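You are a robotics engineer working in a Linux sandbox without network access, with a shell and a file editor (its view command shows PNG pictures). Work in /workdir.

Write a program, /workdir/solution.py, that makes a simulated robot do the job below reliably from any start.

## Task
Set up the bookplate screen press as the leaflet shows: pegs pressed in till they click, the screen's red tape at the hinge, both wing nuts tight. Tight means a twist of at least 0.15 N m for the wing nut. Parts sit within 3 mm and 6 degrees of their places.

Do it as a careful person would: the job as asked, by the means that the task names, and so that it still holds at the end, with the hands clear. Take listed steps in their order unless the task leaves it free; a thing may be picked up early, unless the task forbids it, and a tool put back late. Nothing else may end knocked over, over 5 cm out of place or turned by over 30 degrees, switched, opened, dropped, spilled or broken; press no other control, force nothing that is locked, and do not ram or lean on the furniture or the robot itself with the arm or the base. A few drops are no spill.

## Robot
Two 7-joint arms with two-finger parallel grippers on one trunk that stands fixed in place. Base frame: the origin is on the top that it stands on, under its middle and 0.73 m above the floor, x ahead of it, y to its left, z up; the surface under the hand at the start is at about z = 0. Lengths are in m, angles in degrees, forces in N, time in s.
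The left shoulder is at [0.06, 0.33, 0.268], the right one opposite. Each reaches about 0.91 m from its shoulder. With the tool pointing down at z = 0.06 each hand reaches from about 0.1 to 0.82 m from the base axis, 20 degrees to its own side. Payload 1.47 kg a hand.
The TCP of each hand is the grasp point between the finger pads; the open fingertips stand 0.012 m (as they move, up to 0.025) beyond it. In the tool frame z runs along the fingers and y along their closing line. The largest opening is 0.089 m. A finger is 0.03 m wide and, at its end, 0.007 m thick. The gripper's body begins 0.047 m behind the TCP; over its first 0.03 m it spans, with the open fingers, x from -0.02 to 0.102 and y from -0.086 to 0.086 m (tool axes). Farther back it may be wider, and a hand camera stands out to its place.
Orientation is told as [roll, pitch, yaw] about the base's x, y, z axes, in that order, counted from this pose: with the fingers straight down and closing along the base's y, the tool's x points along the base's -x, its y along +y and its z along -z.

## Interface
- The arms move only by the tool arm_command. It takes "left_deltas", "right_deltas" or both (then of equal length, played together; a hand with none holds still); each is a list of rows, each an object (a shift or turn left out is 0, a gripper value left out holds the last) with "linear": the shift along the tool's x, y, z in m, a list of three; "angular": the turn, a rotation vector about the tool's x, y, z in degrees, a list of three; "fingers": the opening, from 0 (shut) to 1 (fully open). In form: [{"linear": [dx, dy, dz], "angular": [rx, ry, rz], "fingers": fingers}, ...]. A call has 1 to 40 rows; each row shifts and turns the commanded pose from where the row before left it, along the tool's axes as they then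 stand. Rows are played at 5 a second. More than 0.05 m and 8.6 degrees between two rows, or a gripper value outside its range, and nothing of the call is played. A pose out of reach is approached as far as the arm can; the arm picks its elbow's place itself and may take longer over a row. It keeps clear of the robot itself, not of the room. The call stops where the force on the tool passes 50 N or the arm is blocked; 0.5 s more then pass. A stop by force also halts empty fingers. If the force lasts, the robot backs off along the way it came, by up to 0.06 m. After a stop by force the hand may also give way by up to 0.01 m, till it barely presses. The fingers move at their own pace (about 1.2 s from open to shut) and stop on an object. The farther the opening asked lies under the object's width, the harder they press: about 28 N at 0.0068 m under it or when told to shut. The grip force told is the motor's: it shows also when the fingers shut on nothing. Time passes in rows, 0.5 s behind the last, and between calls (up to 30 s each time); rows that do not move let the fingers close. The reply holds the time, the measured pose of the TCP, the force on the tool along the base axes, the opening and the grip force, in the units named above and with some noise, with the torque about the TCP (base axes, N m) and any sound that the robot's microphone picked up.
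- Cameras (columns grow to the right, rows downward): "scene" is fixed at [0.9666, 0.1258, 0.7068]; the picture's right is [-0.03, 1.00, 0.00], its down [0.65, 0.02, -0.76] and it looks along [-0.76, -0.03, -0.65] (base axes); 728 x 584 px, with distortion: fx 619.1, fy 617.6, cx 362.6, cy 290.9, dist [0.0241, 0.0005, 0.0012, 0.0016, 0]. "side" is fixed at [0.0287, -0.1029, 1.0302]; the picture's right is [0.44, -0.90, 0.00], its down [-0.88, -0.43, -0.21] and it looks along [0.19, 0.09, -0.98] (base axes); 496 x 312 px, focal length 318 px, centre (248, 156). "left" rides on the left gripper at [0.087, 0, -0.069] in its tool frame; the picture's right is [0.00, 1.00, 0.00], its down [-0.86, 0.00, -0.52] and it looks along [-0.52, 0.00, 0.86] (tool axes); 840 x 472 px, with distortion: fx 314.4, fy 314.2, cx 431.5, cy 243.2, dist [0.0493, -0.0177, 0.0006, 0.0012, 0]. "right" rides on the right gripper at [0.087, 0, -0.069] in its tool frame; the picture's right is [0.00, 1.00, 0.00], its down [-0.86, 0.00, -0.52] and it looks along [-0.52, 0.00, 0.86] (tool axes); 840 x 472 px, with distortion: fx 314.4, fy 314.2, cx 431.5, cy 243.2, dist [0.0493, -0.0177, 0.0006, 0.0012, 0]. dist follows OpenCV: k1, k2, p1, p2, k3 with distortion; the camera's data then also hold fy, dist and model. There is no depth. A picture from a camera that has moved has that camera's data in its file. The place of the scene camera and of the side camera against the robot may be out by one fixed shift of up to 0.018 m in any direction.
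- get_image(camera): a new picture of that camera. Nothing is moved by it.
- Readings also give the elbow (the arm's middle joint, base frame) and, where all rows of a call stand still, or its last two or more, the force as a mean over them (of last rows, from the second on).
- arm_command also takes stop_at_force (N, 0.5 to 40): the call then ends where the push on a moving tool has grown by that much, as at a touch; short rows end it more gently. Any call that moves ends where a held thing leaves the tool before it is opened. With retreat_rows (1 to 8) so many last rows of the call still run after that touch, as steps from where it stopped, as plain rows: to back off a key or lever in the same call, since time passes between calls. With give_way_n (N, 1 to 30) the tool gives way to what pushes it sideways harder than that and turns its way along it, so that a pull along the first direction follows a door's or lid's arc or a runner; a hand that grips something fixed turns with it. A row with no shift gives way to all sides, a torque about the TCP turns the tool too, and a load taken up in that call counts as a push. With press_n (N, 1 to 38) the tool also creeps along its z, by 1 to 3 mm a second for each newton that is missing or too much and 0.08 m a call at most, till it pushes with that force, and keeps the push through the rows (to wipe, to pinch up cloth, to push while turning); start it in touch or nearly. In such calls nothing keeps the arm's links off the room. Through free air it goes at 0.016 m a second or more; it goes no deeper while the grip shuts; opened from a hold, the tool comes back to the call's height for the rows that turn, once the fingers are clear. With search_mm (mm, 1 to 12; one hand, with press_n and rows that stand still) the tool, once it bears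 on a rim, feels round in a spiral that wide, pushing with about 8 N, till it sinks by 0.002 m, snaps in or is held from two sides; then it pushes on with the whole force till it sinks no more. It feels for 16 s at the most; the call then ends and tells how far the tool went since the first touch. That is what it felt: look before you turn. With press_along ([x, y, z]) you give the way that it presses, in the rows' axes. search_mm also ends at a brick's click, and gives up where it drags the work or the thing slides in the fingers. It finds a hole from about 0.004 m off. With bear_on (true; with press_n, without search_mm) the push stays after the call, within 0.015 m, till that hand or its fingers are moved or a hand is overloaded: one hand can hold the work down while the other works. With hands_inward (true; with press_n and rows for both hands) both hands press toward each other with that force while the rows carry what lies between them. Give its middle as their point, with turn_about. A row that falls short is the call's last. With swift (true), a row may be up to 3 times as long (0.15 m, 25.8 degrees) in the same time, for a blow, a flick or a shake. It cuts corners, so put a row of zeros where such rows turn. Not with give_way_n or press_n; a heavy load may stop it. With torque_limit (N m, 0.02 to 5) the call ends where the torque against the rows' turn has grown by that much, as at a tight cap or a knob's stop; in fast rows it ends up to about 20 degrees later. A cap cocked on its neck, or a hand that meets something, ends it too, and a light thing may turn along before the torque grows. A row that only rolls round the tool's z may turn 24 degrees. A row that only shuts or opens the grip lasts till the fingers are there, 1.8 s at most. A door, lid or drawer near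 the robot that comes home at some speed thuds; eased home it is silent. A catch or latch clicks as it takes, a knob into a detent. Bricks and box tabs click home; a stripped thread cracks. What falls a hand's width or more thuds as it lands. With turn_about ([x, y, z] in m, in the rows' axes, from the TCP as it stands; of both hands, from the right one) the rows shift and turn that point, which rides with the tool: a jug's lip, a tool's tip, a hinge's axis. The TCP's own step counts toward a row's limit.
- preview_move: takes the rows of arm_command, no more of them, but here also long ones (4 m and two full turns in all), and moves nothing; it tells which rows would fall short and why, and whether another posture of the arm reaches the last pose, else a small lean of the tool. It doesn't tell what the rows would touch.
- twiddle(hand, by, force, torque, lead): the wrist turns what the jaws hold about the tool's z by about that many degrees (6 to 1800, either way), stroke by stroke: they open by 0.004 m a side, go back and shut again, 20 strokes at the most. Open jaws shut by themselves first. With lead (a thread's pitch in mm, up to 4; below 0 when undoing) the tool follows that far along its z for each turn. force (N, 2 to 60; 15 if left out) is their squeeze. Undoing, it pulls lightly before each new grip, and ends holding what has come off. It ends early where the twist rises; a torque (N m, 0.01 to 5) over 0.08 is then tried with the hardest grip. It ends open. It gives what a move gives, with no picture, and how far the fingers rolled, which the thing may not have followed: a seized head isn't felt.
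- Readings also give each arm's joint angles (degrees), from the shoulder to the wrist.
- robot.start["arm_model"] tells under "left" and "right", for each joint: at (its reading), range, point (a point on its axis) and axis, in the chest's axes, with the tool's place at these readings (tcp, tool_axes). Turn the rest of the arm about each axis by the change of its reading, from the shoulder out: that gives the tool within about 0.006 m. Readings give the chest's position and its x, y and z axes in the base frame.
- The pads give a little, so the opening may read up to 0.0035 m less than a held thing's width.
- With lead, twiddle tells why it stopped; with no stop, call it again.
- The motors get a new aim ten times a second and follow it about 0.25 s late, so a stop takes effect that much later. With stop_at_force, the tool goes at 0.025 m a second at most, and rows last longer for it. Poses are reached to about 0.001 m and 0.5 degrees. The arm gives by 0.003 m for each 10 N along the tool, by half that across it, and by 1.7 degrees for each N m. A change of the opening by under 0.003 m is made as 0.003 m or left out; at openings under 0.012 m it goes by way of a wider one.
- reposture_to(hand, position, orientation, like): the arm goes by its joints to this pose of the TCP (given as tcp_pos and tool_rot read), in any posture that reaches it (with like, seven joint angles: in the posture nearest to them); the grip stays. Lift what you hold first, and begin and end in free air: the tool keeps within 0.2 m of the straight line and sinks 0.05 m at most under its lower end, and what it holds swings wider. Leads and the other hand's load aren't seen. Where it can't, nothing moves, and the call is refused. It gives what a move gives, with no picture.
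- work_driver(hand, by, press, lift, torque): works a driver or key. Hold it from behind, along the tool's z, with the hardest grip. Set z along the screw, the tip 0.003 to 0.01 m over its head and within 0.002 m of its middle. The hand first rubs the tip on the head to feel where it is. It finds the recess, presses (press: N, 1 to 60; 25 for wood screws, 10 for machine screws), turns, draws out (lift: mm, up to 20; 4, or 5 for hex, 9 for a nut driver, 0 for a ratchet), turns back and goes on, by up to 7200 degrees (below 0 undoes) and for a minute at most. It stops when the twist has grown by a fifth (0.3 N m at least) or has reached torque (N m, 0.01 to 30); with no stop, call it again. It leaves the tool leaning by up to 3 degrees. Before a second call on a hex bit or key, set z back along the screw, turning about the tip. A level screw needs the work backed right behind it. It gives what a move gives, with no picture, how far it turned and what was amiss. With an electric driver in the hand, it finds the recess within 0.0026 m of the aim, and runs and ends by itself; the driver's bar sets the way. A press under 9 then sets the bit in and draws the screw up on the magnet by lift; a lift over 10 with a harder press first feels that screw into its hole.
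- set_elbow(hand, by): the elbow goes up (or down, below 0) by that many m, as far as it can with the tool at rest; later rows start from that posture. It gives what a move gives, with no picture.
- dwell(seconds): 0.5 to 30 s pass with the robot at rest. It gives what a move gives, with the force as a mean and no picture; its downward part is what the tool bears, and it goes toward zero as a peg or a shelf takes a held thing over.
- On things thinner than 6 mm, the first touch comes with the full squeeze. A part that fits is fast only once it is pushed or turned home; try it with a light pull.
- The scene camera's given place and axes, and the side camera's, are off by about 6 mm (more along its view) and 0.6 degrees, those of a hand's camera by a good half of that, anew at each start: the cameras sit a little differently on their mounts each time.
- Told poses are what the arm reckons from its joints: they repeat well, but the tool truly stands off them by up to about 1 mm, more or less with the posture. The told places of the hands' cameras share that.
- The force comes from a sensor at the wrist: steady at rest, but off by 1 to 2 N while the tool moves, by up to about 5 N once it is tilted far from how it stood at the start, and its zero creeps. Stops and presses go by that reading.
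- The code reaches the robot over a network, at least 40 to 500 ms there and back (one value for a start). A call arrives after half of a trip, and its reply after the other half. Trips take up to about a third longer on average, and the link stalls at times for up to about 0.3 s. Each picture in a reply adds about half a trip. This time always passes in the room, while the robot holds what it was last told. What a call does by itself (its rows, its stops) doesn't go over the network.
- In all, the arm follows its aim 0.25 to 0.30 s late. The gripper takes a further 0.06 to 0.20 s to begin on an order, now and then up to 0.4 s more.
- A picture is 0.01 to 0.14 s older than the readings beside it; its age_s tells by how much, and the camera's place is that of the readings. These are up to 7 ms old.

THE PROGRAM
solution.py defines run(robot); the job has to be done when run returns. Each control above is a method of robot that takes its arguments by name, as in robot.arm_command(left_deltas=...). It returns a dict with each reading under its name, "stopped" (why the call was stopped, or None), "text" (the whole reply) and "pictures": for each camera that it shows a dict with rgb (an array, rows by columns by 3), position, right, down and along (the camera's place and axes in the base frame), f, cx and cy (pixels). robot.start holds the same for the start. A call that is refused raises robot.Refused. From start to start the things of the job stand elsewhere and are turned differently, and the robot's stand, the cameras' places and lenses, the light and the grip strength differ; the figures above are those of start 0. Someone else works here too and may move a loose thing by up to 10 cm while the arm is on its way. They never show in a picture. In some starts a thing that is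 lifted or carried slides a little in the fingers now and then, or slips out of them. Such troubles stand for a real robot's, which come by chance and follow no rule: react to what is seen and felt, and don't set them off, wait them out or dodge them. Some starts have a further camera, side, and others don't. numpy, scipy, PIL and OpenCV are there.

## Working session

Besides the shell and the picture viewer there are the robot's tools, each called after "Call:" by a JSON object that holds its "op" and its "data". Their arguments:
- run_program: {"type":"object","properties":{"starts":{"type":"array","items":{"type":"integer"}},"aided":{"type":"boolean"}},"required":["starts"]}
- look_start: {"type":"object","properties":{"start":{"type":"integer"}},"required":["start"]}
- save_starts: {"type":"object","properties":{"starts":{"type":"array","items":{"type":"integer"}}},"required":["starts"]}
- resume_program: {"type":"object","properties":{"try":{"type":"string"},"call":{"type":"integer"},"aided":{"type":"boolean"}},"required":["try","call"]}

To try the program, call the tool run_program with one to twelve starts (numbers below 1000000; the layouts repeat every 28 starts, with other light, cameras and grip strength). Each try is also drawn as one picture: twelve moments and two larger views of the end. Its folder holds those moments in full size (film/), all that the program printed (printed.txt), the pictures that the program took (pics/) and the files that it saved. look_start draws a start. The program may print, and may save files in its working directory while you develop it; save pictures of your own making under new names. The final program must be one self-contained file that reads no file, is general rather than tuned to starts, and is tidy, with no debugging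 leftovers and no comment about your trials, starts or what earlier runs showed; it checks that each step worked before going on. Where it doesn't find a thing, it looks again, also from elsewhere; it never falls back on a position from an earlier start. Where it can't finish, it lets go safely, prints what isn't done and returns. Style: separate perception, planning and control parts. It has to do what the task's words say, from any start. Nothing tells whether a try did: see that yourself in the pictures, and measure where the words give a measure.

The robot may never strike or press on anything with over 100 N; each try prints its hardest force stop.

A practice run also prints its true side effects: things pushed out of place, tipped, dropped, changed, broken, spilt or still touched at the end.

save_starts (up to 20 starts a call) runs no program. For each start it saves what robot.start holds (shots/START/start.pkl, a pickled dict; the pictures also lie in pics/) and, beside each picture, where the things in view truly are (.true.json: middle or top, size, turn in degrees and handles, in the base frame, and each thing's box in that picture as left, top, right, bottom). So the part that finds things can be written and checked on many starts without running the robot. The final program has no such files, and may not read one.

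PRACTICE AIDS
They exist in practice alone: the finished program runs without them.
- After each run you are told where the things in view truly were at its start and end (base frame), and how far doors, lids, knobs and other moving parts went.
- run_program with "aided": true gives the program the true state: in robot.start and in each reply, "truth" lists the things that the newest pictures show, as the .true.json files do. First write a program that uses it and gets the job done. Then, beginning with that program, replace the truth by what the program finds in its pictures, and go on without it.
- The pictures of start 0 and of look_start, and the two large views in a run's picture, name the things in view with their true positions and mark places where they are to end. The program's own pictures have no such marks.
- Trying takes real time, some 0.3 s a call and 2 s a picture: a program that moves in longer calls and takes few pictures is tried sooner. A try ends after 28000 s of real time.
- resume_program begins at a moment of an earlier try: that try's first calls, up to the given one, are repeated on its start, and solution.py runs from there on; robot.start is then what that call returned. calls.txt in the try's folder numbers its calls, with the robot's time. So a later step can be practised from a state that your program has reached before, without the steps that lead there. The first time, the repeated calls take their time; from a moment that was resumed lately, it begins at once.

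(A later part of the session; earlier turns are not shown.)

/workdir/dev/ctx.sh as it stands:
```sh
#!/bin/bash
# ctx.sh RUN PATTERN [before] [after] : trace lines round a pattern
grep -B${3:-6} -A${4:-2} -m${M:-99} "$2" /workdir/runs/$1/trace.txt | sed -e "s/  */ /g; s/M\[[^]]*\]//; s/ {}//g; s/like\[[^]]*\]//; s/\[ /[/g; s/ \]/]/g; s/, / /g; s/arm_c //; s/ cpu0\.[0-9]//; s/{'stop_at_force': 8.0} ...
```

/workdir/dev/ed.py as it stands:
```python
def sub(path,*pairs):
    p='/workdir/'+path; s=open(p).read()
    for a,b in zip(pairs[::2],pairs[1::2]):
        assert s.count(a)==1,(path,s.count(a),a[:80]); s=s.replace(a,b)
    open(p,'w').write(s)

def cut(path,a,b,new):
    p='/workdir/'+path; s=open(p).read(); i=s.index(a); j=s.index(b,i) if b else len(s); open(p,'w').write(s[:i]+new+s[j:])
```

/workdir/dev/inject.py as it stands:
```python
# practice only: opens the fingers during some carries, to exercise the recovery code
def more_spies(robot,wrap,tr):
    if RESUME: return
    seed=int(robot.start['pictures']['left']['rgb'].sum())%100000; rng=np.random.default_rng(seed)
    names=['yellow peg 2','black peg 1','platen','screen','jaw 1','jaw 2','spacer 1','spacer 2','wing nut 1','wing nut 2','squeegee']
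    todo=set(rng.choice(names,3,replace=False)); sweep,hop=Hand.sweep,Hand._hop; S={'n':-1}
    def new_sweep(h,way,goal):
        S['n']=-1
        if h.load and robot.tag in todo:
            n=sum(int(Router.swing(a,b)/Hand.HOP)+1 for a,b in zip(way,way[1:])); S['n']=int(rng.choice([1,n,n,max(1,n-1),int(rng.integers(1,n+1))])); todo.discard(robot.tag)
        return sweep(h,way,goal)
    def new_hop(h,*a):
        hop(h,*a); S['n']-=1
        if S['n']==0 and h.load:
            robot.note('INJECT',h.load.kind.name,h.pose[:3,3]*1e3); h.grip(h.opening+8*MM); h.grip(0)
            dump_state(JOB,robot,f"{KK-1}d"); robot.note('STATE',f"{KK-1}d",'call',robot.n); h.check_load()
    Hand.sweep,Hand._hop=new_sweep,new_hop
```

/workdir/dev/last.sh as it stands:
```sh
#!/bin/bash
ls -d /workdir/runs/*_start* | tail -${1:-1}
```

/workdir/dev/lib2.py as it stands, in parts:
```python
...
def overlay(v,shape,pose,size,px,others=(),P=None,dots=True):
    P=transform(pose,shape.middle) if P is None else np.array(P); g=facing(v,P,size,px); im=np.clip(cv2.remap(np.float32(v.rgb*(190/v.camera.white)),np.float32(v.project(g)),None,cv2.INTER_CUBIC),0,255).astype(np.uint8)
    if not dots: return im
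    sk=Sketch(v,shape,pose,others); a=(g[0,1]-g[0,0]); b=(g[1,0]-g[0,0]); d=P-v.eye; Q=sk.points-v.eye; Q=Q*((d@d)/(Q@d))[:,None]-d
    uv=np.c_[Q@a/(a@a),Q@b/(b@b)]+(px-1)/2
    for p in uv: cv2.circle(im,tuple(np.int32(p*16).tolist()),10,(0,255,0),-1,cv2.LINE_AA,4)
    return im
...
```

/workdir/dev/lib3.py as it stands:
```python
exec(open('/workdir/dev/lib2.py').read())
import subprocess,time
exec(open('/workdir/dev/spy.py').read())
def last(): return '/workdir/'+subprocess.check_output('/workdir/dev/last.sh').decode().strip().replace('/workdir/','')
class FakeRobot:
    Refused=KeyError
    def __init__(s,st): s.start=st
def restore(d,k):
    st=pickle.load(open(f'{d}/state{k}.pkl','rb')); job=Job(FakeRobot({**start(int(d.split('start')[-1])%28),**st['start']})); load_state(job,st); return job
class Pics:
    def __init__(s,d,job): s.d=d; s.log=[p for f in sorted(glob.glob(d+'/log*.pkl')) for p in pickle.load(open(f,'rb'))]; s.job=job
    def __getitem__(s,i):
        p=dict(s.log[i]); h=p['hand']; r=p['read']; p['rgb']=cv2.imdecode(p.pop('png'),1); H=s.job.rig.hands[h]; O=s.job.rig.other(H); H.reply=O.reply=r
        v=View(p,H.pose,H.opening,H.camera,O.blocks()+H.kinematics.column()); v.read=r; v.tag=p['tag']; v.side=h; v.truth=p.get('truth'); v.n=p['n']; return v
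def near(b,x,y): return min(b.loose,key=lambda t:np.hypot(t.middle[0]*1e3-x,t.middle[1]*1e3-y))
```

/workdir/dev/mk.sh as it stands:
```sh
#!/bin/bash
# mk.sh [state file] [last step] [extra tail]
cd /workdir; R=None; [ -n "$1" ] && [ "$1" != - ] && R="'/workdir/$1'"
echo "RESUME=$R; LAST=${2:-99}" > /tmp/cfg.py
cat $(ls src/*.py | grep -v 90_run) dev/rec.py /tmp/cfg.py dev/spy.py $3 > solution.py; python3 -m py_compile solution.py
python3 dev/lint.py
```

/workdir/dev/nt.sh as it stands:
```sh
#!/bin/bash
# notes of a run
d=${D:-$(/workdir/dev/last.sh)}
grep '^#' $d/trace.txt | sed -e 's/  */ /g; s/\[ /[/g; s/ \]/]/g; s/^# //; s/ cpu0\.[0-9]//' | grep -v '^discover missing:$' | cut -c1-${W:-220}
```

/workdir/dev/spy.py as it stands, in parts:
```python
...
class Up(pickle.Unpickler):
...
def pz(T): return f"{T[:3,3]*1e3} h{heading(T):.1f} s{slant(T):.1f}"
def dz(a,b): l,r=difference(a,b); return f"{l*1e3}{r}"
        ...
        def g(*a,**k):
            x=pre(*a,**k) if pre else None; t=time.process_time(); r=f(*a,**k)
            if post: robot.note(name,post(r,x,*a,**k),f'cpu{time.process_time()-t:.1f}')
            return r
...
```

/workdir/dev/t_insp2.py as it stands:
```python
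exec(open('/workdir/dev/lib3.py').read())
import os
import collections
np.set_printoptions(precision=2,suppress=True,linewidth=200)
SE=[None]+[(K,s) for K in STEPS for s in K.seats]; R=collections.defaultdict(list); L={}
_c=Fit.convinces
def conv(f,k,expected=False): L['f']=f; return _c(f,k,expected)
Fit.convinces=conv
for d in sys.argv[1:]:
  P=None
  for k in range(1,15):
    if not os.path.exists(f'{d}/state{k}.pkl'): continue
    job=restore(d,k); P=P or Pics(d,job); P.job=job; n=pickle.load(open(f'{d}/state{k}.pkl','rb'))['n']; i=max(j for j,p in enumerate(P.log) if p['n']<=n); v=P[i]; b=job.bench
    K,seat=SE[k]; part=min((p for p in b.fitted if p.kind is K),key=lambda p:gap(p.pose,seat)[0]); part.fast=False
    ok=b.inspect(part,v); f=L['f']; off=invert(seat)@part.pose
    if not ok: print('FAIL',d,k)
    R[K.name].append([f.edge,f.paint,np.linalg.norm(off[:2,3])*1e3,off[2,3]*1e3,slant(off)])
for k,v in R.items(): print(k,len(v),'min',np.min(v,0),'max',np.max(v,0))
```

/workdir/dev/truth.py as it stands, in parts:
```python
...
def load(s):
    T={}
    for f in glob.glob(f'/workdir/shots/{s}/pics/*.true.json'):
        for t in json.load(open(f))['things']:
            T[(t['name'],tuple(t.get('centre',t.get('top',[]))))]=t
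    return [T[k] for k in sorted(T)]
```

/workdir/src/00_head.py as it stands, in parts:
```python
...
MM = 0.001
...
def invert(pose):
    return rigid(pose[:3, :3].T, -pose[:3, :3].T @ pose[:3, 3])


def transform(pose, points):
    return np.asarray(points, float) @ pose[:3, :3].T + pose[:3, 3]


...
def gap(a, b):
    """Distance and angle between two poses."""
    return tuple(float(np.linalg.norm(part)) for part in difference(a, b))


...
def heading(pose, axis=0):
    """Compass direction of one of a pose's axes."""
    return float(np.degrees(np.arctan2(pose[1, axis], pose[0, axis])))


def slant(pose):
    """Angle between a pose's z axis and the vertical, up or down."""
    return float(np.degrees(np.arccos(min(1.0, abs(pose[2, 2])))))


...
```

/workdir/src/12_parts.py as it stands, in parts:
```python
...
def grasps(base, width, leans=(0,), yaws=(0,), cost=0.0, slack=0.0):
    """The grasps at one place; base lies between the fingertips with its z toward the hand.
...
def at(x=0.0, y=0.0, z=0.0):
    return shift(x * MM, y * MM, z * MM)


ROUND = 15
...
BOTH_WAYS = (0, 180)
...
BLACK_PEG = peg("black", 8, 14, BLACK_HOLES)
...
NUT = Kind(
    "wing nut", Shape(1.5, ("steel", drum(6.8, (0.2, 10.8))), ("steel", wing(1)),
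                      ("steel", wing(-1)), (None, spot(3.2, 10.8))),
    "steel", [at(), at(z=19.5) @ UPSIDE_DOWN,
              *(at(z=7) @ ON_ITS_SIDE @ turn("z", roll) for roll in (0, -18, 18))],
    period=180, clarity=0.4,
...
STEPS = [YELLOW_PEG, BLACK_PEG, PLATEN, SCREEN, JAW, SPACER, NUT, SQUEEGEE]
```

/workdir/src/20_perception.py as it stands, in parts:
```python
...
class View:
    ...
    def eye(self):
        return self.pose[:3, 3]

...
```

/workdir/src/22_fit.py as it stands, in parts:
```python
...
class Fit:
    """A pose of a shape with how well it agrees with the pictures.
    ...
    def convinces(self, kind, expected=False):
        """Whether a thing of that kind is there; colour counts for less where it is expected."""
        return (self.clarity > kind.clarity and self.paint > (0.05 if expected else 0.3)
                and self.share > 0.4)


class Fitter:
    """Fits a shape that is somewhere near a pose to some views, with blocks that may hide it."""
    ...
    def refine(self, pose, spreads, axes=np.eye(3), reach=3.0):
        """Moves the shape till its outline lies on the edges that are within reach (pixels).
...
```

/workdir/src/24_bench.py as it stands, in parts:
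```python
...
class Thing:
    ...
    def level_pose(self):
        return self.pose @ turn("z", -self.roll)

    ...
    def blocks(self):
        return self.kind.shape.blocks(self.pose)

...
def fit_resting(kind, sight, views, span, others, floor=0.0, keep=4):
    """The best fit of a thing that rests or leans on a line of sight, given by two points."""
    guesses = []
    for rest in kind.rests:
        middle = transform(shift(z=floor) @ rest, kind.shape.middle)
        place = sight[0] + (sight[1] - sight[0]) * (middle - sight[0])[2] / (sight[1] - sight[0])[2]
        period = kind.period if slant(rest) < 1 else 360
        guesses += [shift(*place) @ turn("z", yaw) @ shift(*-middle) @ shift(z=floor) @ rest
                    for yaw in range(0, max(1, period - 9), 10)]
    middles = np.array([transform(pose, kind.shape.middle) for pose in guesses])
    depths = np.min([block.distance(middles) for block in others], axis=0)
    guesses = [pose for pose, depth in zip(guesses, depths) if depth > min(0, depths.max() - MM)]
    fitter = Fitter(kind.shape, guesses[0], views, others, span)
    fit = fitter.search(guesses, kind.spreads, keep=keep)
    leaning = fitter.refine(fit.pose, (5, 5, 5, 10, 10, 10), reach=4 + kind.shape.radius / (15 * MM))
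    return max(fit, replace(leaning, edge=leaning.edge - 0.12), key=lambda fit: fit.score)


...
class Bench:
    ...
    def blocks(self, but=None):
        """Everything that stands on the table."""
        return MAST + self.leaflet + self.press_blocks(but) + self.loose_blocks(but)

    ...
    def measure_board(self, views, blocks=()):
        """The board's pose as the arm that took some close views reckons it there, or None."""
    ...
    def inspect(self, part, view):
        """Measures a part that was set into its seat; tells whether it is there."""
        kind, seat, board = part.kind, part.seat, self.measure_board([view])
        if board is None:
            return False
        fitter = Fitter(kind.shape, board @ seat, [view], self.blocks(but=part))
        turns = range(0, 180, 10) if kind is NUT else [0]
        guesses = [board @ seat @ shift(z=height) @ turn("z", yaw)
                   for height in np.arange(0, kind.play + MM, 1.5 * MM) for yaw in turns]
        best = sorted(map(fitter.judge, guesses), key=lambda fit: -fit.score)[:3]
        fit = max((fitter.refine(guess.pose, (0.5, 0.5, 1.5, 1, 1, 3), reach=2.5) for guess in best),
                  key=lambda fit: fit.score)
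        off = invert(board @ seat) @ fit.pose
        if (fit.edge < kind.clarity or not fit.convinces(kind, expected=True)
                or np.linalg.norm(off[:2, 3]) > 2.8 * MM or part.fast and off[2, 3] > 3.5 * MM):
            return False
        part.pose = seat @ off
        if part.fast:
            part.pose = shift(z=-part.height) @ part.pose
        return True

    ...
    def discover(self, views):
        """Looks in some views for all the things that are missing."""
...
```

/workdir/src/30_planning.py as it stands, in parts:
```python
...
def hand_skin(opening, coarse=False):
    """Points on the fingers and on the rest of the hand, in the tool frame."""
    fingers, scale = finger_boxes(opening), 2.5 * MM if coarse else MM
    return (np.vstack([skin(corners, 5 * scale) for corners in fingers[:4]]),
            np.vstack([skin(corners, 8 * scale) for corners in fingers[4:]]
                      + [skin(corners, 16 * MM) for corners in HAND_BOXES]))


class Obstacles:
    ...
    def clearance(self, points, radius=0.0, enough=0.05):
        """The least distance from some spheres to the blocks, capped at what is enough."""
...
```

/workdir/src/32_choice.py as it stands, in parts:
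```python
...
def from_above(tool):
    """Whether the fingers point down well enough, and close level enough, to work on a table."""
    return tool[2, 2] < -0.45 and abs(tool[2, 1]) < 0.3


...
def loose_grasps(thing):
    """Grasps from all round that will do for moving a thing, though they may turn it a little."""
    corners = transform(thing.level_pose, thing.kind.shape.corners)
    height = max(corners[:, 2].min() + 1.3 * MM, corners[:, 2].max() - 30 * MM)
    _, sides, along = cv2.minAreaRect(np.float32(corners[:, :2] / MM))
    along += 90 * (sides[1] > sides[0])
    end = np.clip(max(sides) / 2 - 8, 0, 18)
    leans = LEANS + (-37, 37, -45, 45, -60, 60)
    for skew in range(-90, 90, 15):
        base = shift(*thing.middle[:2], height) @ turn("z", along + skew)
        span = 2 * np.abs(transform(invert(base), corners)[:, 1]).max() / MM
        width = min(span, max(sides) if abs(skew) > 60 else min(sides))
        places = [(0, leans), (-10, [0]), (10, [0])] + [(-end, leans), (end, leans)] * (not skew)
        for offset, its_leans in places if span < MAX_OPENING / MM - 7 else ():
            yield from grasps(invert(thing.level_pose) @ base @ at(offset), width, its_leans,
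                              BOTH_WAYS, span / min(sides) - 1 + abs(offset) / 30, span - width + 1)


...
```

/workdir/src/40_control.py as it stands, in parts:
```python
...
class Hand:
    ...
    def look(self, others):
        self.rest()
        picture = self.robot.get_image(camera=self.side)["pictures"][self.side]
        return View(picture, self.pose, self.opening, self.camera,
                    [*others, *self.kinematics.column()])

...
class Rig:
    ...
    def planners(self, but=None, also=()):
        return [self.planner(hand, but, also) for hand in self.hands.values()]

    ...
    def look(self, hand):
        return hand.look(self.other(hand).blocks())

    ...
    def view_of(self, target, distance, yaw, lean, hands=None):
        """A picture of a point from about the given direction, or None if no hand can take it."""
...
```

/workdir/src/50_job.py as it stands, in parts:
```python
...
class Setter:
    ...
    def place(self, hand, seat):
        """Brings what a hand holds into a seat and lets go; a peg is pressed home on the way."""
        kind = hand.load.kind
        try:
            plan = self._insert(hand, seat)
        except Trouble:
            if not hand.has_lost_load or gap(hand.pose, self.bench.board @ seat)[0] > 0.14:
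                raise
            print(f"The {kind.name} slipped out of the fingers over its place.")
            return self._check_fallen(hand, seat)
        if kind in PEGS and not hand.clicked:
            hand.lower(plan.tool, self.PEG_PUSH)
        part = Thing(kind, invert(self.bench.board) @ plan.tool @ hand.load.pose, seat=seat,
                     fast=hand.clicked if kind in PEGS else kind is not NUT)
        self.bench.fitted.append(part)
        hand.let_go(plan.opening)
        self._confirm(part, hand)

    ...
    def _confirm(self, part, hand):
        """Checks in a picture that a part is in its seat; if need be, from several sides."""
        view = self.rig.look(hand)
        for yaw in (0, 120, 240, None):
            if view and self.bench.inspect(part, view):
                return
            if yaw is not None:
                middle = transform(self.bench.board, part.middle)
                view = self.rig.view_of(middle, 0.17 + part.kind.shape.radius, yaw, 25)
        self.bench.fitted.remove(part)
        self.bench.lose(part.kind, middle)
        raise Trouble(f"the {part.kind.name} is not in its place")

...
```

```bash
cd /workdir && export OMP_NUM_THREADS=1 && sed -n 136,200p src/22_fit.py && cat > /tmp/t7.py <<'E'
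exec(open('/workdir/dev/lib3.py').read())
np.set_printoptions(precision=1,suppress=True,linewidth=200)
SE=[None]+[(K,s) for K in STEPS for s in K.seats]; ims=[]
for d,k in (('224',14),('234',6),('234',7),('234',8),('225',14),('225',6)):
    d='runs/038_start'+d; job=restore(d,k); P=Pics(d,job); n=pickle.load(open(f'{d}/state{k}.pkl','rb'))['n']; i=max(j for j,p in enumerate(P.log) if p['n']<=n); v=P[i]; b=job.bench
    K,seat=SE[k]; part=min((p for p in b.fitted if p.kind is K),key=lambda p:gap(p.pose,seat)[0]); B=b.measure_board([v]); F=Fitter(K.shape,B@seat,[v],b.blocks(but=part))
    f=F.refine(B@seat,(.5,.5,1.5,1,1,3),reach=2.5); g=F.refine(f.pose,(5,5,5,10,10,10),reach=4+K.shape.radius/.015); g=F.refine(g.pose,(5,5,5,10,10,10),reach=3)
    print(d[-3:],K.name,'seated e%.2f'%f.edge,dz(B@seat,f.pose),'free e%.2f'%g.edge,dz(B@seat,g.pose))
    c=transform(B@seat,K.shape.middle)
    ims.append(np.vstack([overlay(v,K.shape,x.pose,K.shape.radius*2.3+.01,330,b.blocks(but=part),P=c) for x in (f,g)]))
cv2.imwrite('/tmp/o.png',np.hstack(ims[:4])[...,::-1])
E
python3 /tmp/t7.py
```

```text
        self.hiders = []
        for view in views:
            line = np.linspace(self.middle, view.eye, 30)
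            self.hiders.append([block for block in [*blocks, *view.robot]
                                if block.distance(line).min() < shape.radius + span + 10 * MM])

    def sketches(self, pose):
        return [Sketch(view, self.shape, pose, hiders)
                for view, hiders in zip(self.views, self.hiders)]

    def judge(self, pose):
        sketches = self.sketches(pose)
        shares = np.array([sketch.share for sketch in sketches]) + 1e-9
        matches = [(sketch.edge_match()[0], sketch.paint_match()[0], sketch.grey_around())
                   for sketch in sketches]
        return Fit(pose, *np.average(matches, axis=0, weights=shares), shares.max())

    def refine(self, pose, spreads, axes=np.eye(3), reach=3.0):
        """Moves the shape till its outline lies on the edges that are within reach (pixels).

        The spreads tell how far it may shift (mm) along and turn (degrees) about the given axes.
        """
        frame = rigid(axes, transform(pose, self.shape.middle))
        units = np.array(spreads) * np.repeat([MM, np.radians(1)], 3)
        inside, values = invert(frame) @ pose, np.zeros(6)
        for reach in np.geomspace(reach, 0.9, 6):
            pose, *tries = [frame @ nudge((values + 0.01 * step) * units) @ inside
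                            for step in np.vstack([np.zeros(6), np.eye(6)])]
            rows = [sketch.equations(tries, reach) for sketch in self.sketches(pose)
                    if len(sketch.points) > 5]
            if not rows:
                break
            moves, offsets, weights = map(np.concatenate, zip(*rows))
            slopes, step = moves / 0.01, np.zeros(6)
            for scale in (reach, 0.6 * reach, 0.4 * reach, 0.4 * reach):
                trust = weights / (1 + ((offsets - slopes @ step) / scale) ** 2)
                step = np.linalg.solve(slopes.T * trust @ slopes + np.eye(6),
                                       slopes.T * trust @ offsets - values)
            values += step
        return self.judge(frame @ nudge(values * units) @ inside)

    def search(self, guesses, spreads, axes=np.eye(3), keep=4):
        """The best fit among some poses, each of which may be off by the span along two axes."""
        blur = max(1 * MM, 0.05 * self.shape.radius)
        shifts = level_grid(np.zeros(3), self.span, max(blur, self.span / 12))
        shifts = shifts.reshape(-1, 3) @ axes.T
        widths = [blur * view.focus[0] / np.linalg.norm(view.eye - self.middle)
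                  for view in self.views]
        fields = [cv2.GaussianBlur(view.edges, (0, 0), width)
                  for view, width in zip(self.views, widths)]
        ranked = []
        for pose in guesses:
            sketches = self.sketches(pose)
            scores = sum(sketch.share * (sketch.edge_match(shifts, edges)
                                         + 0.5 * sketch.paint_match(shifts))
                         for sketch, edges in zip(sketches, fields))
            scores /= sum(sketch.share for sketch in sketches) + 0.05
            ranked.append((scores.max(), shift(*shifts[scores.argmax()]) @ pose))
        starts = []
        for _, pose in sorted(ranked, key=lambda entry: -entry[0]):
            if len(starts) < keep and not any(close(pose, other, 10 * MM, 24) for other in starts):
                starts.append(pose)
        return max((self.refine(pose, spreads, axes, max(3, *widths)) for pose in starts),
                   key=lambda fit: fit.score)
224 squeegee seated e0.60 [ 0.2 -0.1  2.5][-0.1  0.3 -0.6] free e0.71 [-3.  -0.4  5.6][-0.2  5.2 -0.3]
234 platen seated e0.56 [-0.8  0.1  0. ][ 0.3 -0.9  1.4] free e0.95 [-2.6  0.6  4.4][5.7 0.4 3.7]
234 screen seated e0.55 [-0.2  0.6 -0.8][ 0.4 -1.2  0.8] free e0.86 [-3.1  4.2  4.4][ 3.  -0.1  2.5]
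234 jaw seated e0.71 [ 0.1 -0.6  0.7][0.5 0.5 3.6] free e0.72 [-2.3 -0.8  4.8][0.6 3.5 4. ]
225 squeegee seated e0.74 [ 0.2 -0.   0. ][ 0.2 -0.9 -0.1] free e0.77 [-11.3  -0.7  13.2][-0.2  6.7 -0.5]
225 platen seated e0.86 [-0.3  0.1  0.3][-0.2 -0.1 -0.3] free e0.86 [-0.3  0.2  0.2][-0.2 -0.  -0.3]
```

View /tmp/o.png

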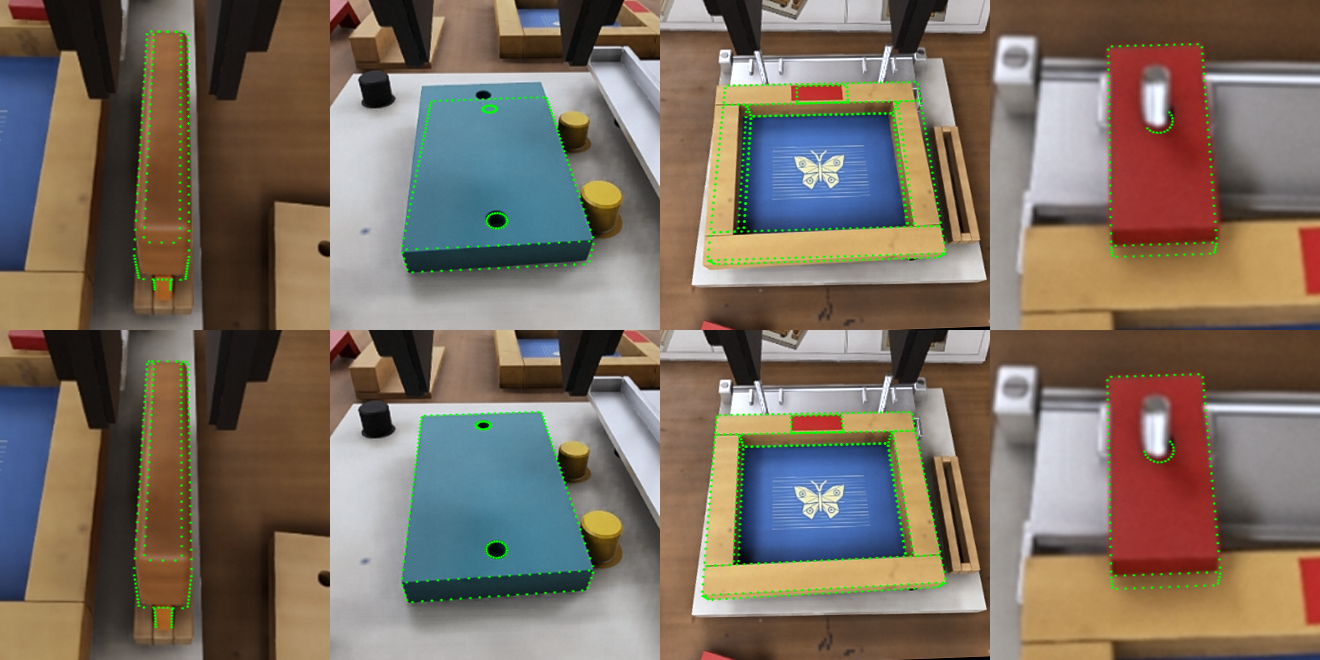

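```bash
cd /workdir && export OMP_NUM_THREADS=1 && cat > /tmp/t8.py <<'E'
exec(open('/workdir/dev/lib3.py').read())
import collections,os
np.set_printoptions(precision=2,suppress=True,linewidth=200)
SE=[None]+[(K,s) for K in STEPS for s in K.seats]; R=collections.defaultdict(list); L={}
_c=Fit.convinces
def conv(f,k,expected=False): L['f']=f; return _c(f,k,expected)
Fit.convinces=conv
for d in sys.argv[1:]:
  P=None
  for k in range(1,15):
    if not os.path.exists(f'{d}/state{k}.pkl'): continue
    job=restore(d,k); P=P or Pics(d,job); P.job=job; n=pickle.load(open(f'{d}/state{k}.pkl','rb'))['n']; i=max(j for j,p in enumerate(P.log) if p['n']<=n); v=P[i]; b=job.bench
    K,seat=SE[k]; part=min((p for p in b.fitted if p.kind is K),key=lambda p:gap(p.pose,seat)[0]); part.fast=False
    ok=b.inspect(part,v); f=L['f']; F=Fitter(K.shape,f.pose,[v],b.blocks(but=part)); g=F.refine(f.pose,(3,3,3,6,6,6),reach=4+K.shape.radius/.015)
    R[K.name].append([g.edge-f.edge,gap(g.pose,f.pose)[0]*1e3,gap(g.pose,f.pose)[1]])
for k,v in R.items(): v=np.array(v); print(k,len(v),'max',np.max(v,0),'top',*v[np.argsort(-v[:,0])[:3]])
E
python3 /tmp/t8.py runs/035_* runs/033_* > /tmp/o2 &
cat > /tmp/t9.py <<'E'
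exec(open('/workdir/dev/lib3.py').read())
np.set_printoptions(precision=1,suppress=True,linewidth=200)
d='runs/038_start229'; job=restore(d,'11d'); P=Pics(d,job); b=job.bench; b.fallen.add(NUT)
i=min(j for j,p in enumerate(P.log) if p['n']>598); b.discover([P[i]]); t=b.loose[-1]; print(t.kind.name,pz(t.pose),t.roll,t.floor,transform(t.pose,NUT.shape.corners).min(0)*1e3,transform(t.pose,NUT.shape.corners).max(0)*1e3)
pickle.dump(t.pose,open('/tmp/nut.pkl','wb'))
pl=job.rig.planners(t)[0]; out=[]
for g in loose_grasps(t):
    tool=t.level_pose@g.tool; o=g.width+g.slack+.004
    if from_above(tool): out.append((pl.for_hand.clearance(transform(tool,hand_skin(round(o,3))[0]),enough=.002)*1e3,heading(tool,1),slant(tool),o*1e3,*tool[:2,3]*1e3))
print(np.array(sorted(out,reverse=True)[:6]))
E
python3 /tmp/t9.py; wait; cat /tmp/o2
```

```text
wing nut [318.1  -8.9  41.6] h-49.7 s89.9 -17.978922364535705 0.03449820190993819 [292.5 -34.4  34.5] [322.8  -2.2  48.6]
[[   0.5 -139.7   37.    24.2  300.1   -2.8]
 [   0.5   40.3   37.    24.2  300.1   -2.8]
 [   0.3   40.3    0.    24.2  304.1   -7.6]
 [   0.3 -139.7    0.    24.2  304.1   -7.6]
 [   0.2   40.3    0.    24.2  304.1   -7.6]
 [   0.2 -139.7    0.    24.2  304.1   -7.6]]
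yellow peg 71 max [0.15 8.64 9.95] top [0.15 1.78 8.23] [0.11 2.34 8.01] [0.11 7.45 1.32]
black peg 46 max [ 0.21 10.77  7.1 ] top [0.21 7.87 6.02] [0.2  9.92 1.69] [0.19 7.61 2.28]
platen 23 max [0.01 0.2  0.39] top [0.01 0.17 0.11] [0.01 0.17 0.07] [0.   0.06 0.02]
screen 23 max [0.02 0.69 0.4 ] top [0.02 0.34 0.4 ] [0.01 0.3  0.13] [0.01 0.25 0.09]
jaw 46 max [0.02 1.12 4.37] top [0.02 0.42 0.64] [0.02 1.09 4.3 ] [0.01 0.22 0.78]
spacer 46 max [0.07 3.11 1.91] top [0.07 1.09 0.47] [0.03 0.91 1.91] [0.03 2.87 1.  ]
wing nut 46 max [0.03 2.13 4.01] top [0.03 0.4  1.09] [0.02 1.5  1.66] [0.02 0.71 0.7 ]
squeegee 23 max [0.04 8.78 6.52] top [0.04 6.76 3.66] [0.04 3.83 2.56] [0.03 8.31 3.3 ]
```

```bash
cd /workdir && export OMP_NUM_THREADS=1 && grep -n "^def sight_pose" -A8 src/*.py | cut -d- -f3- ; grep -n "^def heading" -A4 src/00_head.py; grep -n "^DOWN" src/00_head.py; cat > /tmp/e8.py <<'E'
exec(open('/workdir/dev/ed.py').read())
sub('src/32_choice.py','''        places = [(0, leans), (-10, [0]), (10, [0])] + [(-end, leans), (end, leans)] * (not skew)
''','''        places = [(0, leans), *((offset, [0]) for offset in (-10, 10, -15, 15))]
        places += [] if skew else [(-end, leans), (end, leans)]
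''','''            yield from grasps(invert(thing.level_pose) @ base @ at(offset), width, its_leans,
                              BOTH_WAYS, span / min(sides) - 1 + abs(offset) / 30, span - width + 1)
''','''            cost = span / min(sides) - 1 + abs(offset) / min(30, max(sides))
            yield from grasps(invert(thing.level_pose) @ base @ at(offset), width, its_leans,
                              BOTH_WAYS, cost, span - width + 1)
''')
sub('src/24_bench.py','''        off = invert(board @ seat) @ fit.pose
        if (fit.edge < kind.clarity or not fit.convinces(kind, expected=True)
                or np.linalg.norm(off[:2, 3]) > 2.8 * MM or part.fast and off[2, 3] > 3.5 * MM):
            return False
''','''        if not kind.play:
            fit = fitter.loosen(fit, 0.06)
        off = invert(board @ seat) @ fit.pose
        askew = slant(off) if kind is NUT or kind.period == ROUND else gap(np.eye(4), off)[1]
        if (fit.edge < kind.clarity or not fit.convinces(kind, expected=True) or askew > 5.5
                or np.linalg.norm(off[:2, 3]) > 2.8 * MM or part.fast and off[2, 3] > 3 * MM):
            return False
''','''    fit = fitter.search(guesses, kind.spreads, keep=keep)
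    leaning = fitter.refine(fit.pose, (5, 5, 5, 10, 10, 10), reach=4 + kind.shape.radius / (15 * MM))
    return max(fit, replace(leaning, edge=leaning.edge - 0.12), key=lambda fit: fit.score)
''','''    return fitter.loosen(fitter.search(guesses, kind.spreads, keep=keep), 0.12)
''')
sub('src/22_fit.py','''    def search(self, guesses,''','''    def loosen(self, fit, margin):
        """A fit in which the shape may lean any way, if that matches better by a margin."""
        free = self.refine(fit.pose, (5, 5, 5, 10, 10, 10), reach=4 + self.shape.radius / (15 * MM))
        return max(fit, replace(free, edge=free.edge - margin), key=lambda fit: fit.score)

    def search(self, guesses,''')
sub('src/50_job.py','''            if not hand.has_lost_load or gap(hand.pose, self.bench.board @ seat)[0] > 0.14:
''','''            beside = np.linalg.norm((hand.pose - self.bench.board @ seat)[:2, 3])
            if not hand.has_lost_load or beside > 0.14:
''')
E
python3 /tmp/e8.py; python3 /tmp/t9.py | head -3
```

```text
src/30_planning.py:249:def sight_pose(target, distance, yaw, lean):
    """The tool pose that shows a point in the free part of the picture.

    The line of sight has the given compass direction and leans that far from the vertical.
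    """
    return (shift(*target) @ turn("z", yaw) @ turn("y", -lean) @ shift(z=distance)
            @ turn("y", 20) @ DOWN @ shift(*-CAMERA_SEAT))
81:def heading(pose, axis=0):
82-    """Compass direction of one of a pose's axes."""
83-    return float(np.degrees(np.arctan2(pose[1, axis], pose[0, axis])))
84-
85-
114:DOWN = turn("y", 180)
wing nut [318.1  -8.9  41.6] h-49.7 s89.9 -17.978922364535705 0.03449820190993819 [292.5 -34.4  34.5] [322.8  -2.2  48.6]
[[   2.   145.3    0.    44.5  319.2   -2.9]
 [   2.   -34.7    0.    44.5  319.2   -2.9]
```

```bash
cd /workdir && export OMP_NUM_THREADS=1 && cat > /tmp/e9.py <<'E'
exec(open('/workdir/dev/ed.py').read())
sub('src/50_job.py','''        """Checks in a picture that a part is in its seat; if need be, from several sides."""
        view = self.rig.look(hand)
        for yaw in (0, 120, 240, None):
            if view and self.bench.inspect(part, view):
                return
            if yaw is not None:
                middle = transform(self.bench.board, part.middle)
                view = self.rig.view_of(middle, 0.17 + part.kind.shape.radius, yaw, 25)
''','''        """Checks that a part is in its seat; from two sides unless a click or a twist tells so."""
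        middle, yaw = transform(self.bench.board, part.middle), heading(hand.pose) + 180
        wanting = 1 if part.kind.play else 2
        for swerve in (0, 90, 270, 180, 45):
            view = (self.rig.view_of(middle, 0.17 + part.kind.shape.radius, yaw + swerve, 25)
                    if swerve else self.rig.look(hand))
            wanting -= bool(view and self.bench.inspect(part, view))
            if not wanting:
                return
''')
E
python3 /tmp/e9.py; dev/mk.sh - 99 dev/inject.py >/dev/null; python3 dev/t_insp2.py runs/038_* & python3 dev/t_insp2.py runs/035_* runs/033_* | grep -v max; wait
for r in 226 224; do M=1 W=210 dev/ctx.sh 038_start$r 'did not reach' 4 0; done;  grep -h "out of reach" runs/038_start226/trace.txt | sed 's/.*{.left/{left/' | cut -c1-250 | head -2
```

```text
FAIL runs/038_start224 14
FAIL runs/038_start234 6
FAIL runs/038_start234 7
yellow peg 36 min [ 0.63  0.39  0.02 -0.7   0.03] max [0.84 0.96 0.48 1.19 0.66]
black peg 24 min [ 0.63  0.6   0.04 -0.23  0.02] max [0.82 0.93 0.62 1.47 0.92]
platen 12 min [ 0.85  0.88  0.06 -0.38  0.06] max [0.94 0.97 0.8  0.3  0.94]
screen 12 min [ 0.8   0.75  0.16 -0.04  0.08] max [0.9  0.86 1.55 1.33 1.29]
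jaw 22 min [ 0.56  0.63  0.16 -0.23  0.06] max [0.86 0.98 0.88 2.01 1.33]
spacer 22 min [ 0.68  0.45  0.02 -1.23  0.02] max [0.9  0.91 0.63 1.89 0.54]
wing nut 19 min [ 0.44  0.46  0.07 -0.87  0.1 ] max [0.61 0.88 1.09 1.53 0.48]
squeegee 9 min [0.55 0.9  0.16 0.   0.08] max [0.76 0.99 0.57 0.88 1.32]
# PICK black peg [32.9 -70.9 8.] left cost2.7 slant15 open39
# route 4 [15. 11.4] [91. 14. -0. 126. 5. 55. 13.]
320 410.6 repos l 0 p[193.8 -129.6 224.1] r[18.0 6.4 134.8] F[0.7 -0.3 -0.9] w30.8/0.1 q[67 -6 2 129 20 46 10]
322 413.0 l 8 p[19.2 -101.5 111.] r[4.7 -23.1 146.5] F[0.5 0.0 -0.1] w30.8/0.0 q[74 10 12 126 23 57 39] {'left hand out of reach approached as far as the arm can': '8: the arm would meet the other arm; short by
# PRINT black peg 2: the left hand did not reach its goal
861 1227.9 repos r 0 p[235.2 -277. 196.3] r[-9.6 -1.8 -80.7] F[0.6 -0.5 -0.1] w23.9/0.2 q[20 -52 -2 161 -2 81 -80]
862 1229.5 repos r 0 p[155.4 -209.1 166.8] r[-11.7 -9.4 -70.3] F[1.0 -0.6 0.1] w23.9/0.1 q[54 -53 0 166 -2 82 -55]
863 1231.1 repos r 0 p[68.4 -207.8 140.3] r[-9.0 -17.9 -60.4] F[0.3 -0.9 -0.3] w23.9/0.0 q[88 -54 1 171 -1 83 -30]
865 1233.5 r 8 p[22.7 -240.4 120.6] r[-2.3 -23.6 -54.2] F[0.5 -0.9 -0.1] w23.9/0.0 q[102 -56 16 174 9 85 -19] {'right hand out of reach approached as far as the arm can': "the arm would meet the robot's body; s
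# PRINT wing nut 2: the right hand did not reach its goal
{left hand out of reach, approached as far as the arm can': '8: the arm would meet the other arm; short by 0.008 m and 1.0 degrees)'}
{left hand out of reach, approached as far as the arm can': '3: the arm would meet the other arm; short by 0.003 m and 0.0 degrees)'}
```

```bash
cd /workdir && D=runs/038_start231 W=130 dev/nt.sh | grep -v '^route\|^measure_board' | grep -B12 -A3 "black peg is not in"; echo; M=1 W=130 dev/ctx.sh 038_start224 'did not close' 8 0;  M=1 W=130 dev/ctx.sh 038_start227 'did not close' 8 0
```

```text
fit_load black peg v2 (False,) [-0.3 -0.2 -13.4][-2.4 -0. 0.] TRUE d[-2.3 5.1 -10.] y95.0 t33
fit_load black peg v1 (False,) [-0. 2.5 -1.8][7.1 0. -0.] TRUE d[-2.8 7.4 -11.5] y95.0 t35
fit_load black peg v2 (False,) [-0. 2.6 -1.7][7.9 0. -0.] TRUE d[-2.8 7.2 -11.2] y95.0 t35
fit_load black peg v1 (False,) [-0.1 0. 0.3][-0. 0. -0.] TRUE d[-4.8 4.7 -12.7] y125.0 t28
lower limit5.0 above-3.6 off[0.1 0.7] F[-0.2 -1.2 5.2] click0
lower limit40.0 above-5.1 off[-0.3 -0.2] F[-0.5 -0.8 9.2] click0
inspect black peg True [0.9 -1. -6.8][0.6 0.5 -0.1] TRUE d[-3.7 3.4 -14.6] y125.0 t28
inspect black peg False [0.9 -1. -6.8][0.6 0.5 -0.1] TRUE d[-3.5 3. -14.6] y125.0 t28
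inspect black peg False [0.9 -1. -6.8][0.6 0.5 -0.1] TRUE d[-3.5 3. -14.6] y125.0 t28
inspect black peg False [0.9 -1. -6.8][0.6 0.5 -0.1] TRUE d[-3.5 3.2 -14.6] y125.0 t28
inspect black peg False [0.9 -1. -6.8][0.6 0.5 -0.1] TRUE d[-3.9 3.2 -14.6] y125.0 t28
inspect black peg False [0.9 -1. -6.8][0.6 0.5 -0.1] TRUE d[-3.7 3.1 -14.6] y125.0 t28
PRINT black peg 2: the black peg is not in its place
forget spacer [508.3 226.6 4.8]
forget spacer [508.4 254.6 5.7]
discover spacer[237. 231. 8.]1.02 missing:black peg cpu2.9

179 PIC r #25
# remeasure yellow peg True [-0.1 0.1 0.2][0.4 1.6 -0.] sc1.15>1.30 TRUE d[0.1 0.6 0.3] y-94.0 t90
# discover missing:
180 262.1 r 1 p[175. -190.3 69.9] r[0.0 -30.1 -95.2] F[-0.7 -0.7 -0.1] w27.6/0.1 q[60 -15 3 162 -12 62 -14]
181 264.4 r 8 saf p[172.7 -209.2 37.7] r[0.0 -30.1 -95.2] F[-0.3 -0.8 0.0] w27.6/0.0 q[59 -12 2 166 -14 54 -13]
182 265.6 r 2 saf p[172.3 -212.7 31.2] r[0.0 -30.1 -95.2] F[-0.5 -0.7 -0.1] w27.6/0.0 q[58 -11 2 167 -15 52 -12]
183 266.9 r 1 p[172.3 -212.8 31.2] r[0.0 -30.1 -95.2] F[-0.6 -0.6 -0.1] w0.0/22.9 q[58 -11 2 167 -15 52 -12]
184 268.4 r 1 p[172.3 -212.8 31.1] r[0.0 -30.1 -95.2] F[-0.5 -0.7 -0.1] w27.9/0.1 q[58 -11 2 167 -15 52 -12]
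# PRINT yellow peg 3: the fingers did not close on the yellow peg
704 PIC r #64
# remeasure wing nut True [-0. -0.2 0.2][-0. 0.5 -0.1] sc1.01>1.09 roll-0 TRUE d[0.2 0.5 -0.2] y112.0 t90 cpu1.5
# discover missing:
705 891.8 r 1 p[417.5 -117.1 70.7] r[0.0 0.1 -69.0] F[0.7 0.4 0.9] w49.6/0.1 q[26 6 5 140 -1 35 -80]
706 894.1 r 8 saf p[418. -116.8 33.3] r[0.0 0.1 -69.1] F[0.6 0.5 1.1] w49.6/0.0 q[26 12 4 140 -2 28 -79]
707 895.1 r 2 saf p[417.5 -116.6 24.8] r[0.0 0.1 -69.1] F[0.4 0.5 0.8] w49.6/0.1 q[30 13 0 140 0 27 -80]
708 896.8 r 1 p[417.6 -116.6 25.7] r[0.0 0.1 -69.0] F[0.7 0.5 1.1] w0.0/17.3 q[30 13 1 140 0 27 -80]
709 898.4 r 1 p[417.6 -116.6 25.6] r[0.0 0.1 -69.0] F[0.5 0.5 0.9] w49.2/0.1 q[30 13 1 140 0 27 -80]
# PRINT wing nut 1: the fingers did not close on the wing nut
```

```bash
cd /workdir && D=runs/038_start231 W=130 dev/nt.sh | grep -v '^route\|^measure_board' | sed -n '/STEP 5/,/STATE 5/p' | head -14;  D=runs/038_start231 W=130 dev/nt.sh | grep -v '^route\|^measure_board' | sed -n '/is not in its/,/STATE 5/p' | cut -c1-110 | head -40 | tail -36 | grep -v "^fit_off\|^lower"; grep -n "HANDOVER" runs/038_start231/trace.txt | head -3
```

```text
STEP 5 black peg 2
PICK black peg [144.5 -77.6 8.] left cost0.8 slant0 open20
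remeasure black peg True [-1.5 0.3 2.2][0.1 -0.2 -0.] sc1.13>1.22 TRUE d[1.6 -0.3 0.3] y175.0 t90
discover missing:spacer cpu1.3
HANDOVER
fit_load black peg v1 (False,) [-0.2 0.6 1.2][-0. -0. -0.] TRUE d[3.3 2.8 4.4] y28.0 t76
fit_offered [-0. -7.7 -4.1][2.2 -2.8 1.1] TRUE d[-0.4 0.2 -3.2] y28.0 t76
fit_offered [-0.1 -7. -3.6][2. -0.7 1.1] TRUE d[0. 0.3 -2.4] y28.0 t76
fit_offered [-0.6 -0.9 0.8][-3.7 -1.2 0.] TRUE d[2.8 1.8 4.7] y28.0 t76
fit_load black peg v1 (False,) [-0.2 0. -12.7][4.3 -0. -0.] TRUE d[-2.2 5.4 -9.7] y95.0 t33
fit_load black peg v2 (False,) [-0.3 -0.2 -13.4][-2.4 -0. 0.] TRUE d[-2.3 5.1 -10.] y95.0 t33
fit_load black peg v1 (False,) [-0. 2.5 -1.8][7.1 0. -0.] TRUE d[-2.8 7.4 -11.5] y95.0 t35
fit_load black peg v2 (False,) [-0. 2.6 -1.7][7.9 0. -0.] TRUE d[-2.8 7.2 -11.2] y95.0 t35
fit_load black peg v1 (False,) [-0.1 0. 0.3][-0. 0. -0.] TRUE d[-4.8 4.7 -12.7] y125.0 t28
PRINT black peg 2: the black peg is not in its place
forget spacer [508.3 226.6 4.8]
forget spacer [508.4 254.6 5.7]
discover spacer[237. 231. 8.]1.02 missing:black peg cpu2.9
forget spacer [236.9 231.3 8.]
discover spacer[599. -124. 5.]1.34 black peg[273. 57. 36.]1.03 missing: cpu1.4
PICK black peg [272.6 56.9 36.1] left cost0.0 slant13 open30
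remeasure black peg True [-0. -0.7 -0.4][0.4 -1.1 -4.3] sc1.03>1.03 TRUE d[-1.5 -1.7 5.6] y125.0 t28
PRINT black peg 2: the black peg slipped out of the fingers
discover black peg[277. 52. 28.]1.00 missing: cpu2.0
PICK black peg [276.9 52.2 27.8] left cost0.0 slant0 open20
remeasure black peg True [-0. -0.3 -0.1][-0.2 0.9 -0.] sc1.00>1.12 TRUE d[0.9 -0.7 -0.5] y24.0 t90
HANDOVER
fit_load black peg v1 (False,) [0.1 -0. -0.6][0.4 0.1 0.1] TRUE d[0.2 -0.4 -1.2] y60.0 t50
fit_load black peg v1 (False,) [-0. 0.3 -0.4][-0.4 0. -0.] TRUE d[-0.7 0.1 1.] y97.0 t1
inspect black peg True [-0.2 -0.4 0.][0. -0.2 -0.1] TRUE d[-1. 0.2 0.2] y97.0 t1
STATE 5 call 521
344:# HANDOVER
447:# HANDOVER
627:# HANDOVER
```

```bash
cd /workdir && export OMP_NUM_THREADS=1 && sed -n 336,372p runs/038_start231/trace.txt | grep -v "^#" | sed -e "s/  */ /g; s/M\[[^]]*\]//; s/ {}//g; s/like\[[^]]*\]//; s/\[ /[/g; s/q\[.*//; s/{'stop_at_force': 8.0}/saf/; s/, / /g" | cut -c1-110; cat > /tmp/t10.py <<'E'
exec(open('/workdir/dev/lib3.py').read())
import re
d='runs/038_start231'; job=restore(d,4); P=Pics(d,job); L=open(d+'/trace.txt').readlines()[343:375]
I=[int(m[1]) for l in L if (m:=re.search(r'PIC . #(\d+)',l))]; ims=[]
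for i in I[:5]:
    v=P[i]; c=[t for t in v.truth if 'black' in t['name'] and t['centre'][2]>.035]
    if c: ims.append(overlay(v,BLACK_PEG.shape,np.eye(4),.06,280,P=c[0]['centre'],dots=False))
cv2.imwrite('/tmp/o.png',np.hstack(ims)[...,::-1])
E
python3 /tmp/t10.py
```

```text
256 435.4 arm_c l 1 p[179.4 -8. 73.4] r[-0.1 0.0 165.1] F[0.0 0.1 0.6]  w21.5/0.1 
257 438.0 arm_c l 8 saf p[179. -8. 36.5] r[-0.1 0.0 165.2] F[0.2 0.3 0.9]  w21.5/0.1 
258 439.4 arm_c l 2 saf p[179.1 -8.1 28.5] r[-0.1 0.0 165.1] F[-0.1 0.0 0.5]  w21.5/0.1 
259 441.2 arm_c l 1 p[179. -8. 28.5] r[-0.1 0.0 165.1] F[-0.1 -0.1 0.5]  w5.5/27.0 
260 443.0 arm_c l 4 p[179. -7.8 44.2] r[-0.1 0.0 165.1] F[-0.1 -0.1 0.4]  w5.5/26.7 
261 444.2 arm_c l 1 p[178.8 -7.9 73.4] r[-0.1 0.0 165.1] F[0.0 -0.4 0.3]  w5.5/26.5 
262 446.2 repos l 0 p[178.7 -8.1 130.9] r[0.0 0.0 165.2] F[-0.2 -0.1 0.4]   w5.5/26.3 
263 449.0 repos l 0 p[225. 17.8 104.3] r[26.2 -5.1 130.0] F[-0.9 -0.3 0.4]   w5.5/26.8 
264 451.7 repos l 0 p[321.1 28.4 111.3] r[33.6 39.9 113.2] F[-1.3 -0.1 0.1]   w5.5/26.6 
265 453.2 dwell l 0 p[320.1 28.3 110.9] r[33.6 39.9 113.1] F[-1.4 -0.1 0.2]  w5.5/27.1 
266 PIC l #30
267 457.4 repos r 0 p[356.6 -328.3 223.3] r[-27.7 -2.2 176.1] F[-0.5 -0.3 0.3]   w21.5/0.0 
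268 461.4 repos r 0 p[355.3 -84.6 184.6] r[33.7 -40.3 67.0] F[-0.2 0.4 0.1]   w21.5/0.1 
269 463.1 arm_c r 1 p[355.3 -84.5 184.7] r[33.7 -40.3 67.0] F[-0.3 0.4 0.2]  w24.8/0.0 
270 464.6 dwell r 0 p[355.3 -84.5 184.7] r[33.7 -40.3 67.0] F[-0.3 0.3 0.2]  w24.8/0.1 
271 PIC r #31
272 468.2 arm_c r 9 saf p[341. -52.8 156.3] r[33.8 -40.3 66.5] F[-0.3 -0.2 0.2]  w24.8/0.0 
273 469.7 dwell r 0 p[341. -52.7 156.3] r[33.8 -40.3 66.4] F[-0.3 -0.1 0.1]  w24.8/0.1 
274 PIC r #32
275 472.9 arm_c r 7 saf p[333.3 -31. 137. ] r[36.3 -40.5 66.5] F[-0.2 0.0 0.1]  w24.8/0.0 
276 474.3 dwell r 0 p[333.4 -31.3 137. ] r[36.3 -40.5 66.5] F[-0.3 0.1 0.1]  w24.8/0.0 
277 PIC r #33
278 476.3 arm_c r 1 p[333.5 -31.2 137.1] r[36.6 -39.9 66.8] F[-0.2 -0.4 -0.1]  w24.8/0.3 
279 477.7 arm_c r 2 saf p[330.9 -25.5 132.1] r[36.6 -39.8 66.8] F[-0.1 -0.1 0.1]  w24.8/0.0 
280 479.1 arm_c r 2 saf p[328.3 -20.4 127.7] r[36.6 -39.8 66.7] F[-0.2 -0.1 0.3]  w24.8/0.1 
281 480.9 arm_c r 1 p[328.2 -20.3 127.4] r[36.7 -39.9 66.7] F[-1.7 0.0 1.3]  w15.5/27.3 
282 482.3 arm_c l 1 p[320. 28. 110.7] r[33.5 39.8 113.2] F[-1.4 -0.1 0.1]  w14.0/0.1 
283 484.1 arm_c l 4 p[326.3 42.1 123.4] r[33.5 39.8 113.2] F[-1.2 -0.2 0.1]  w14.0/0.3 
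```

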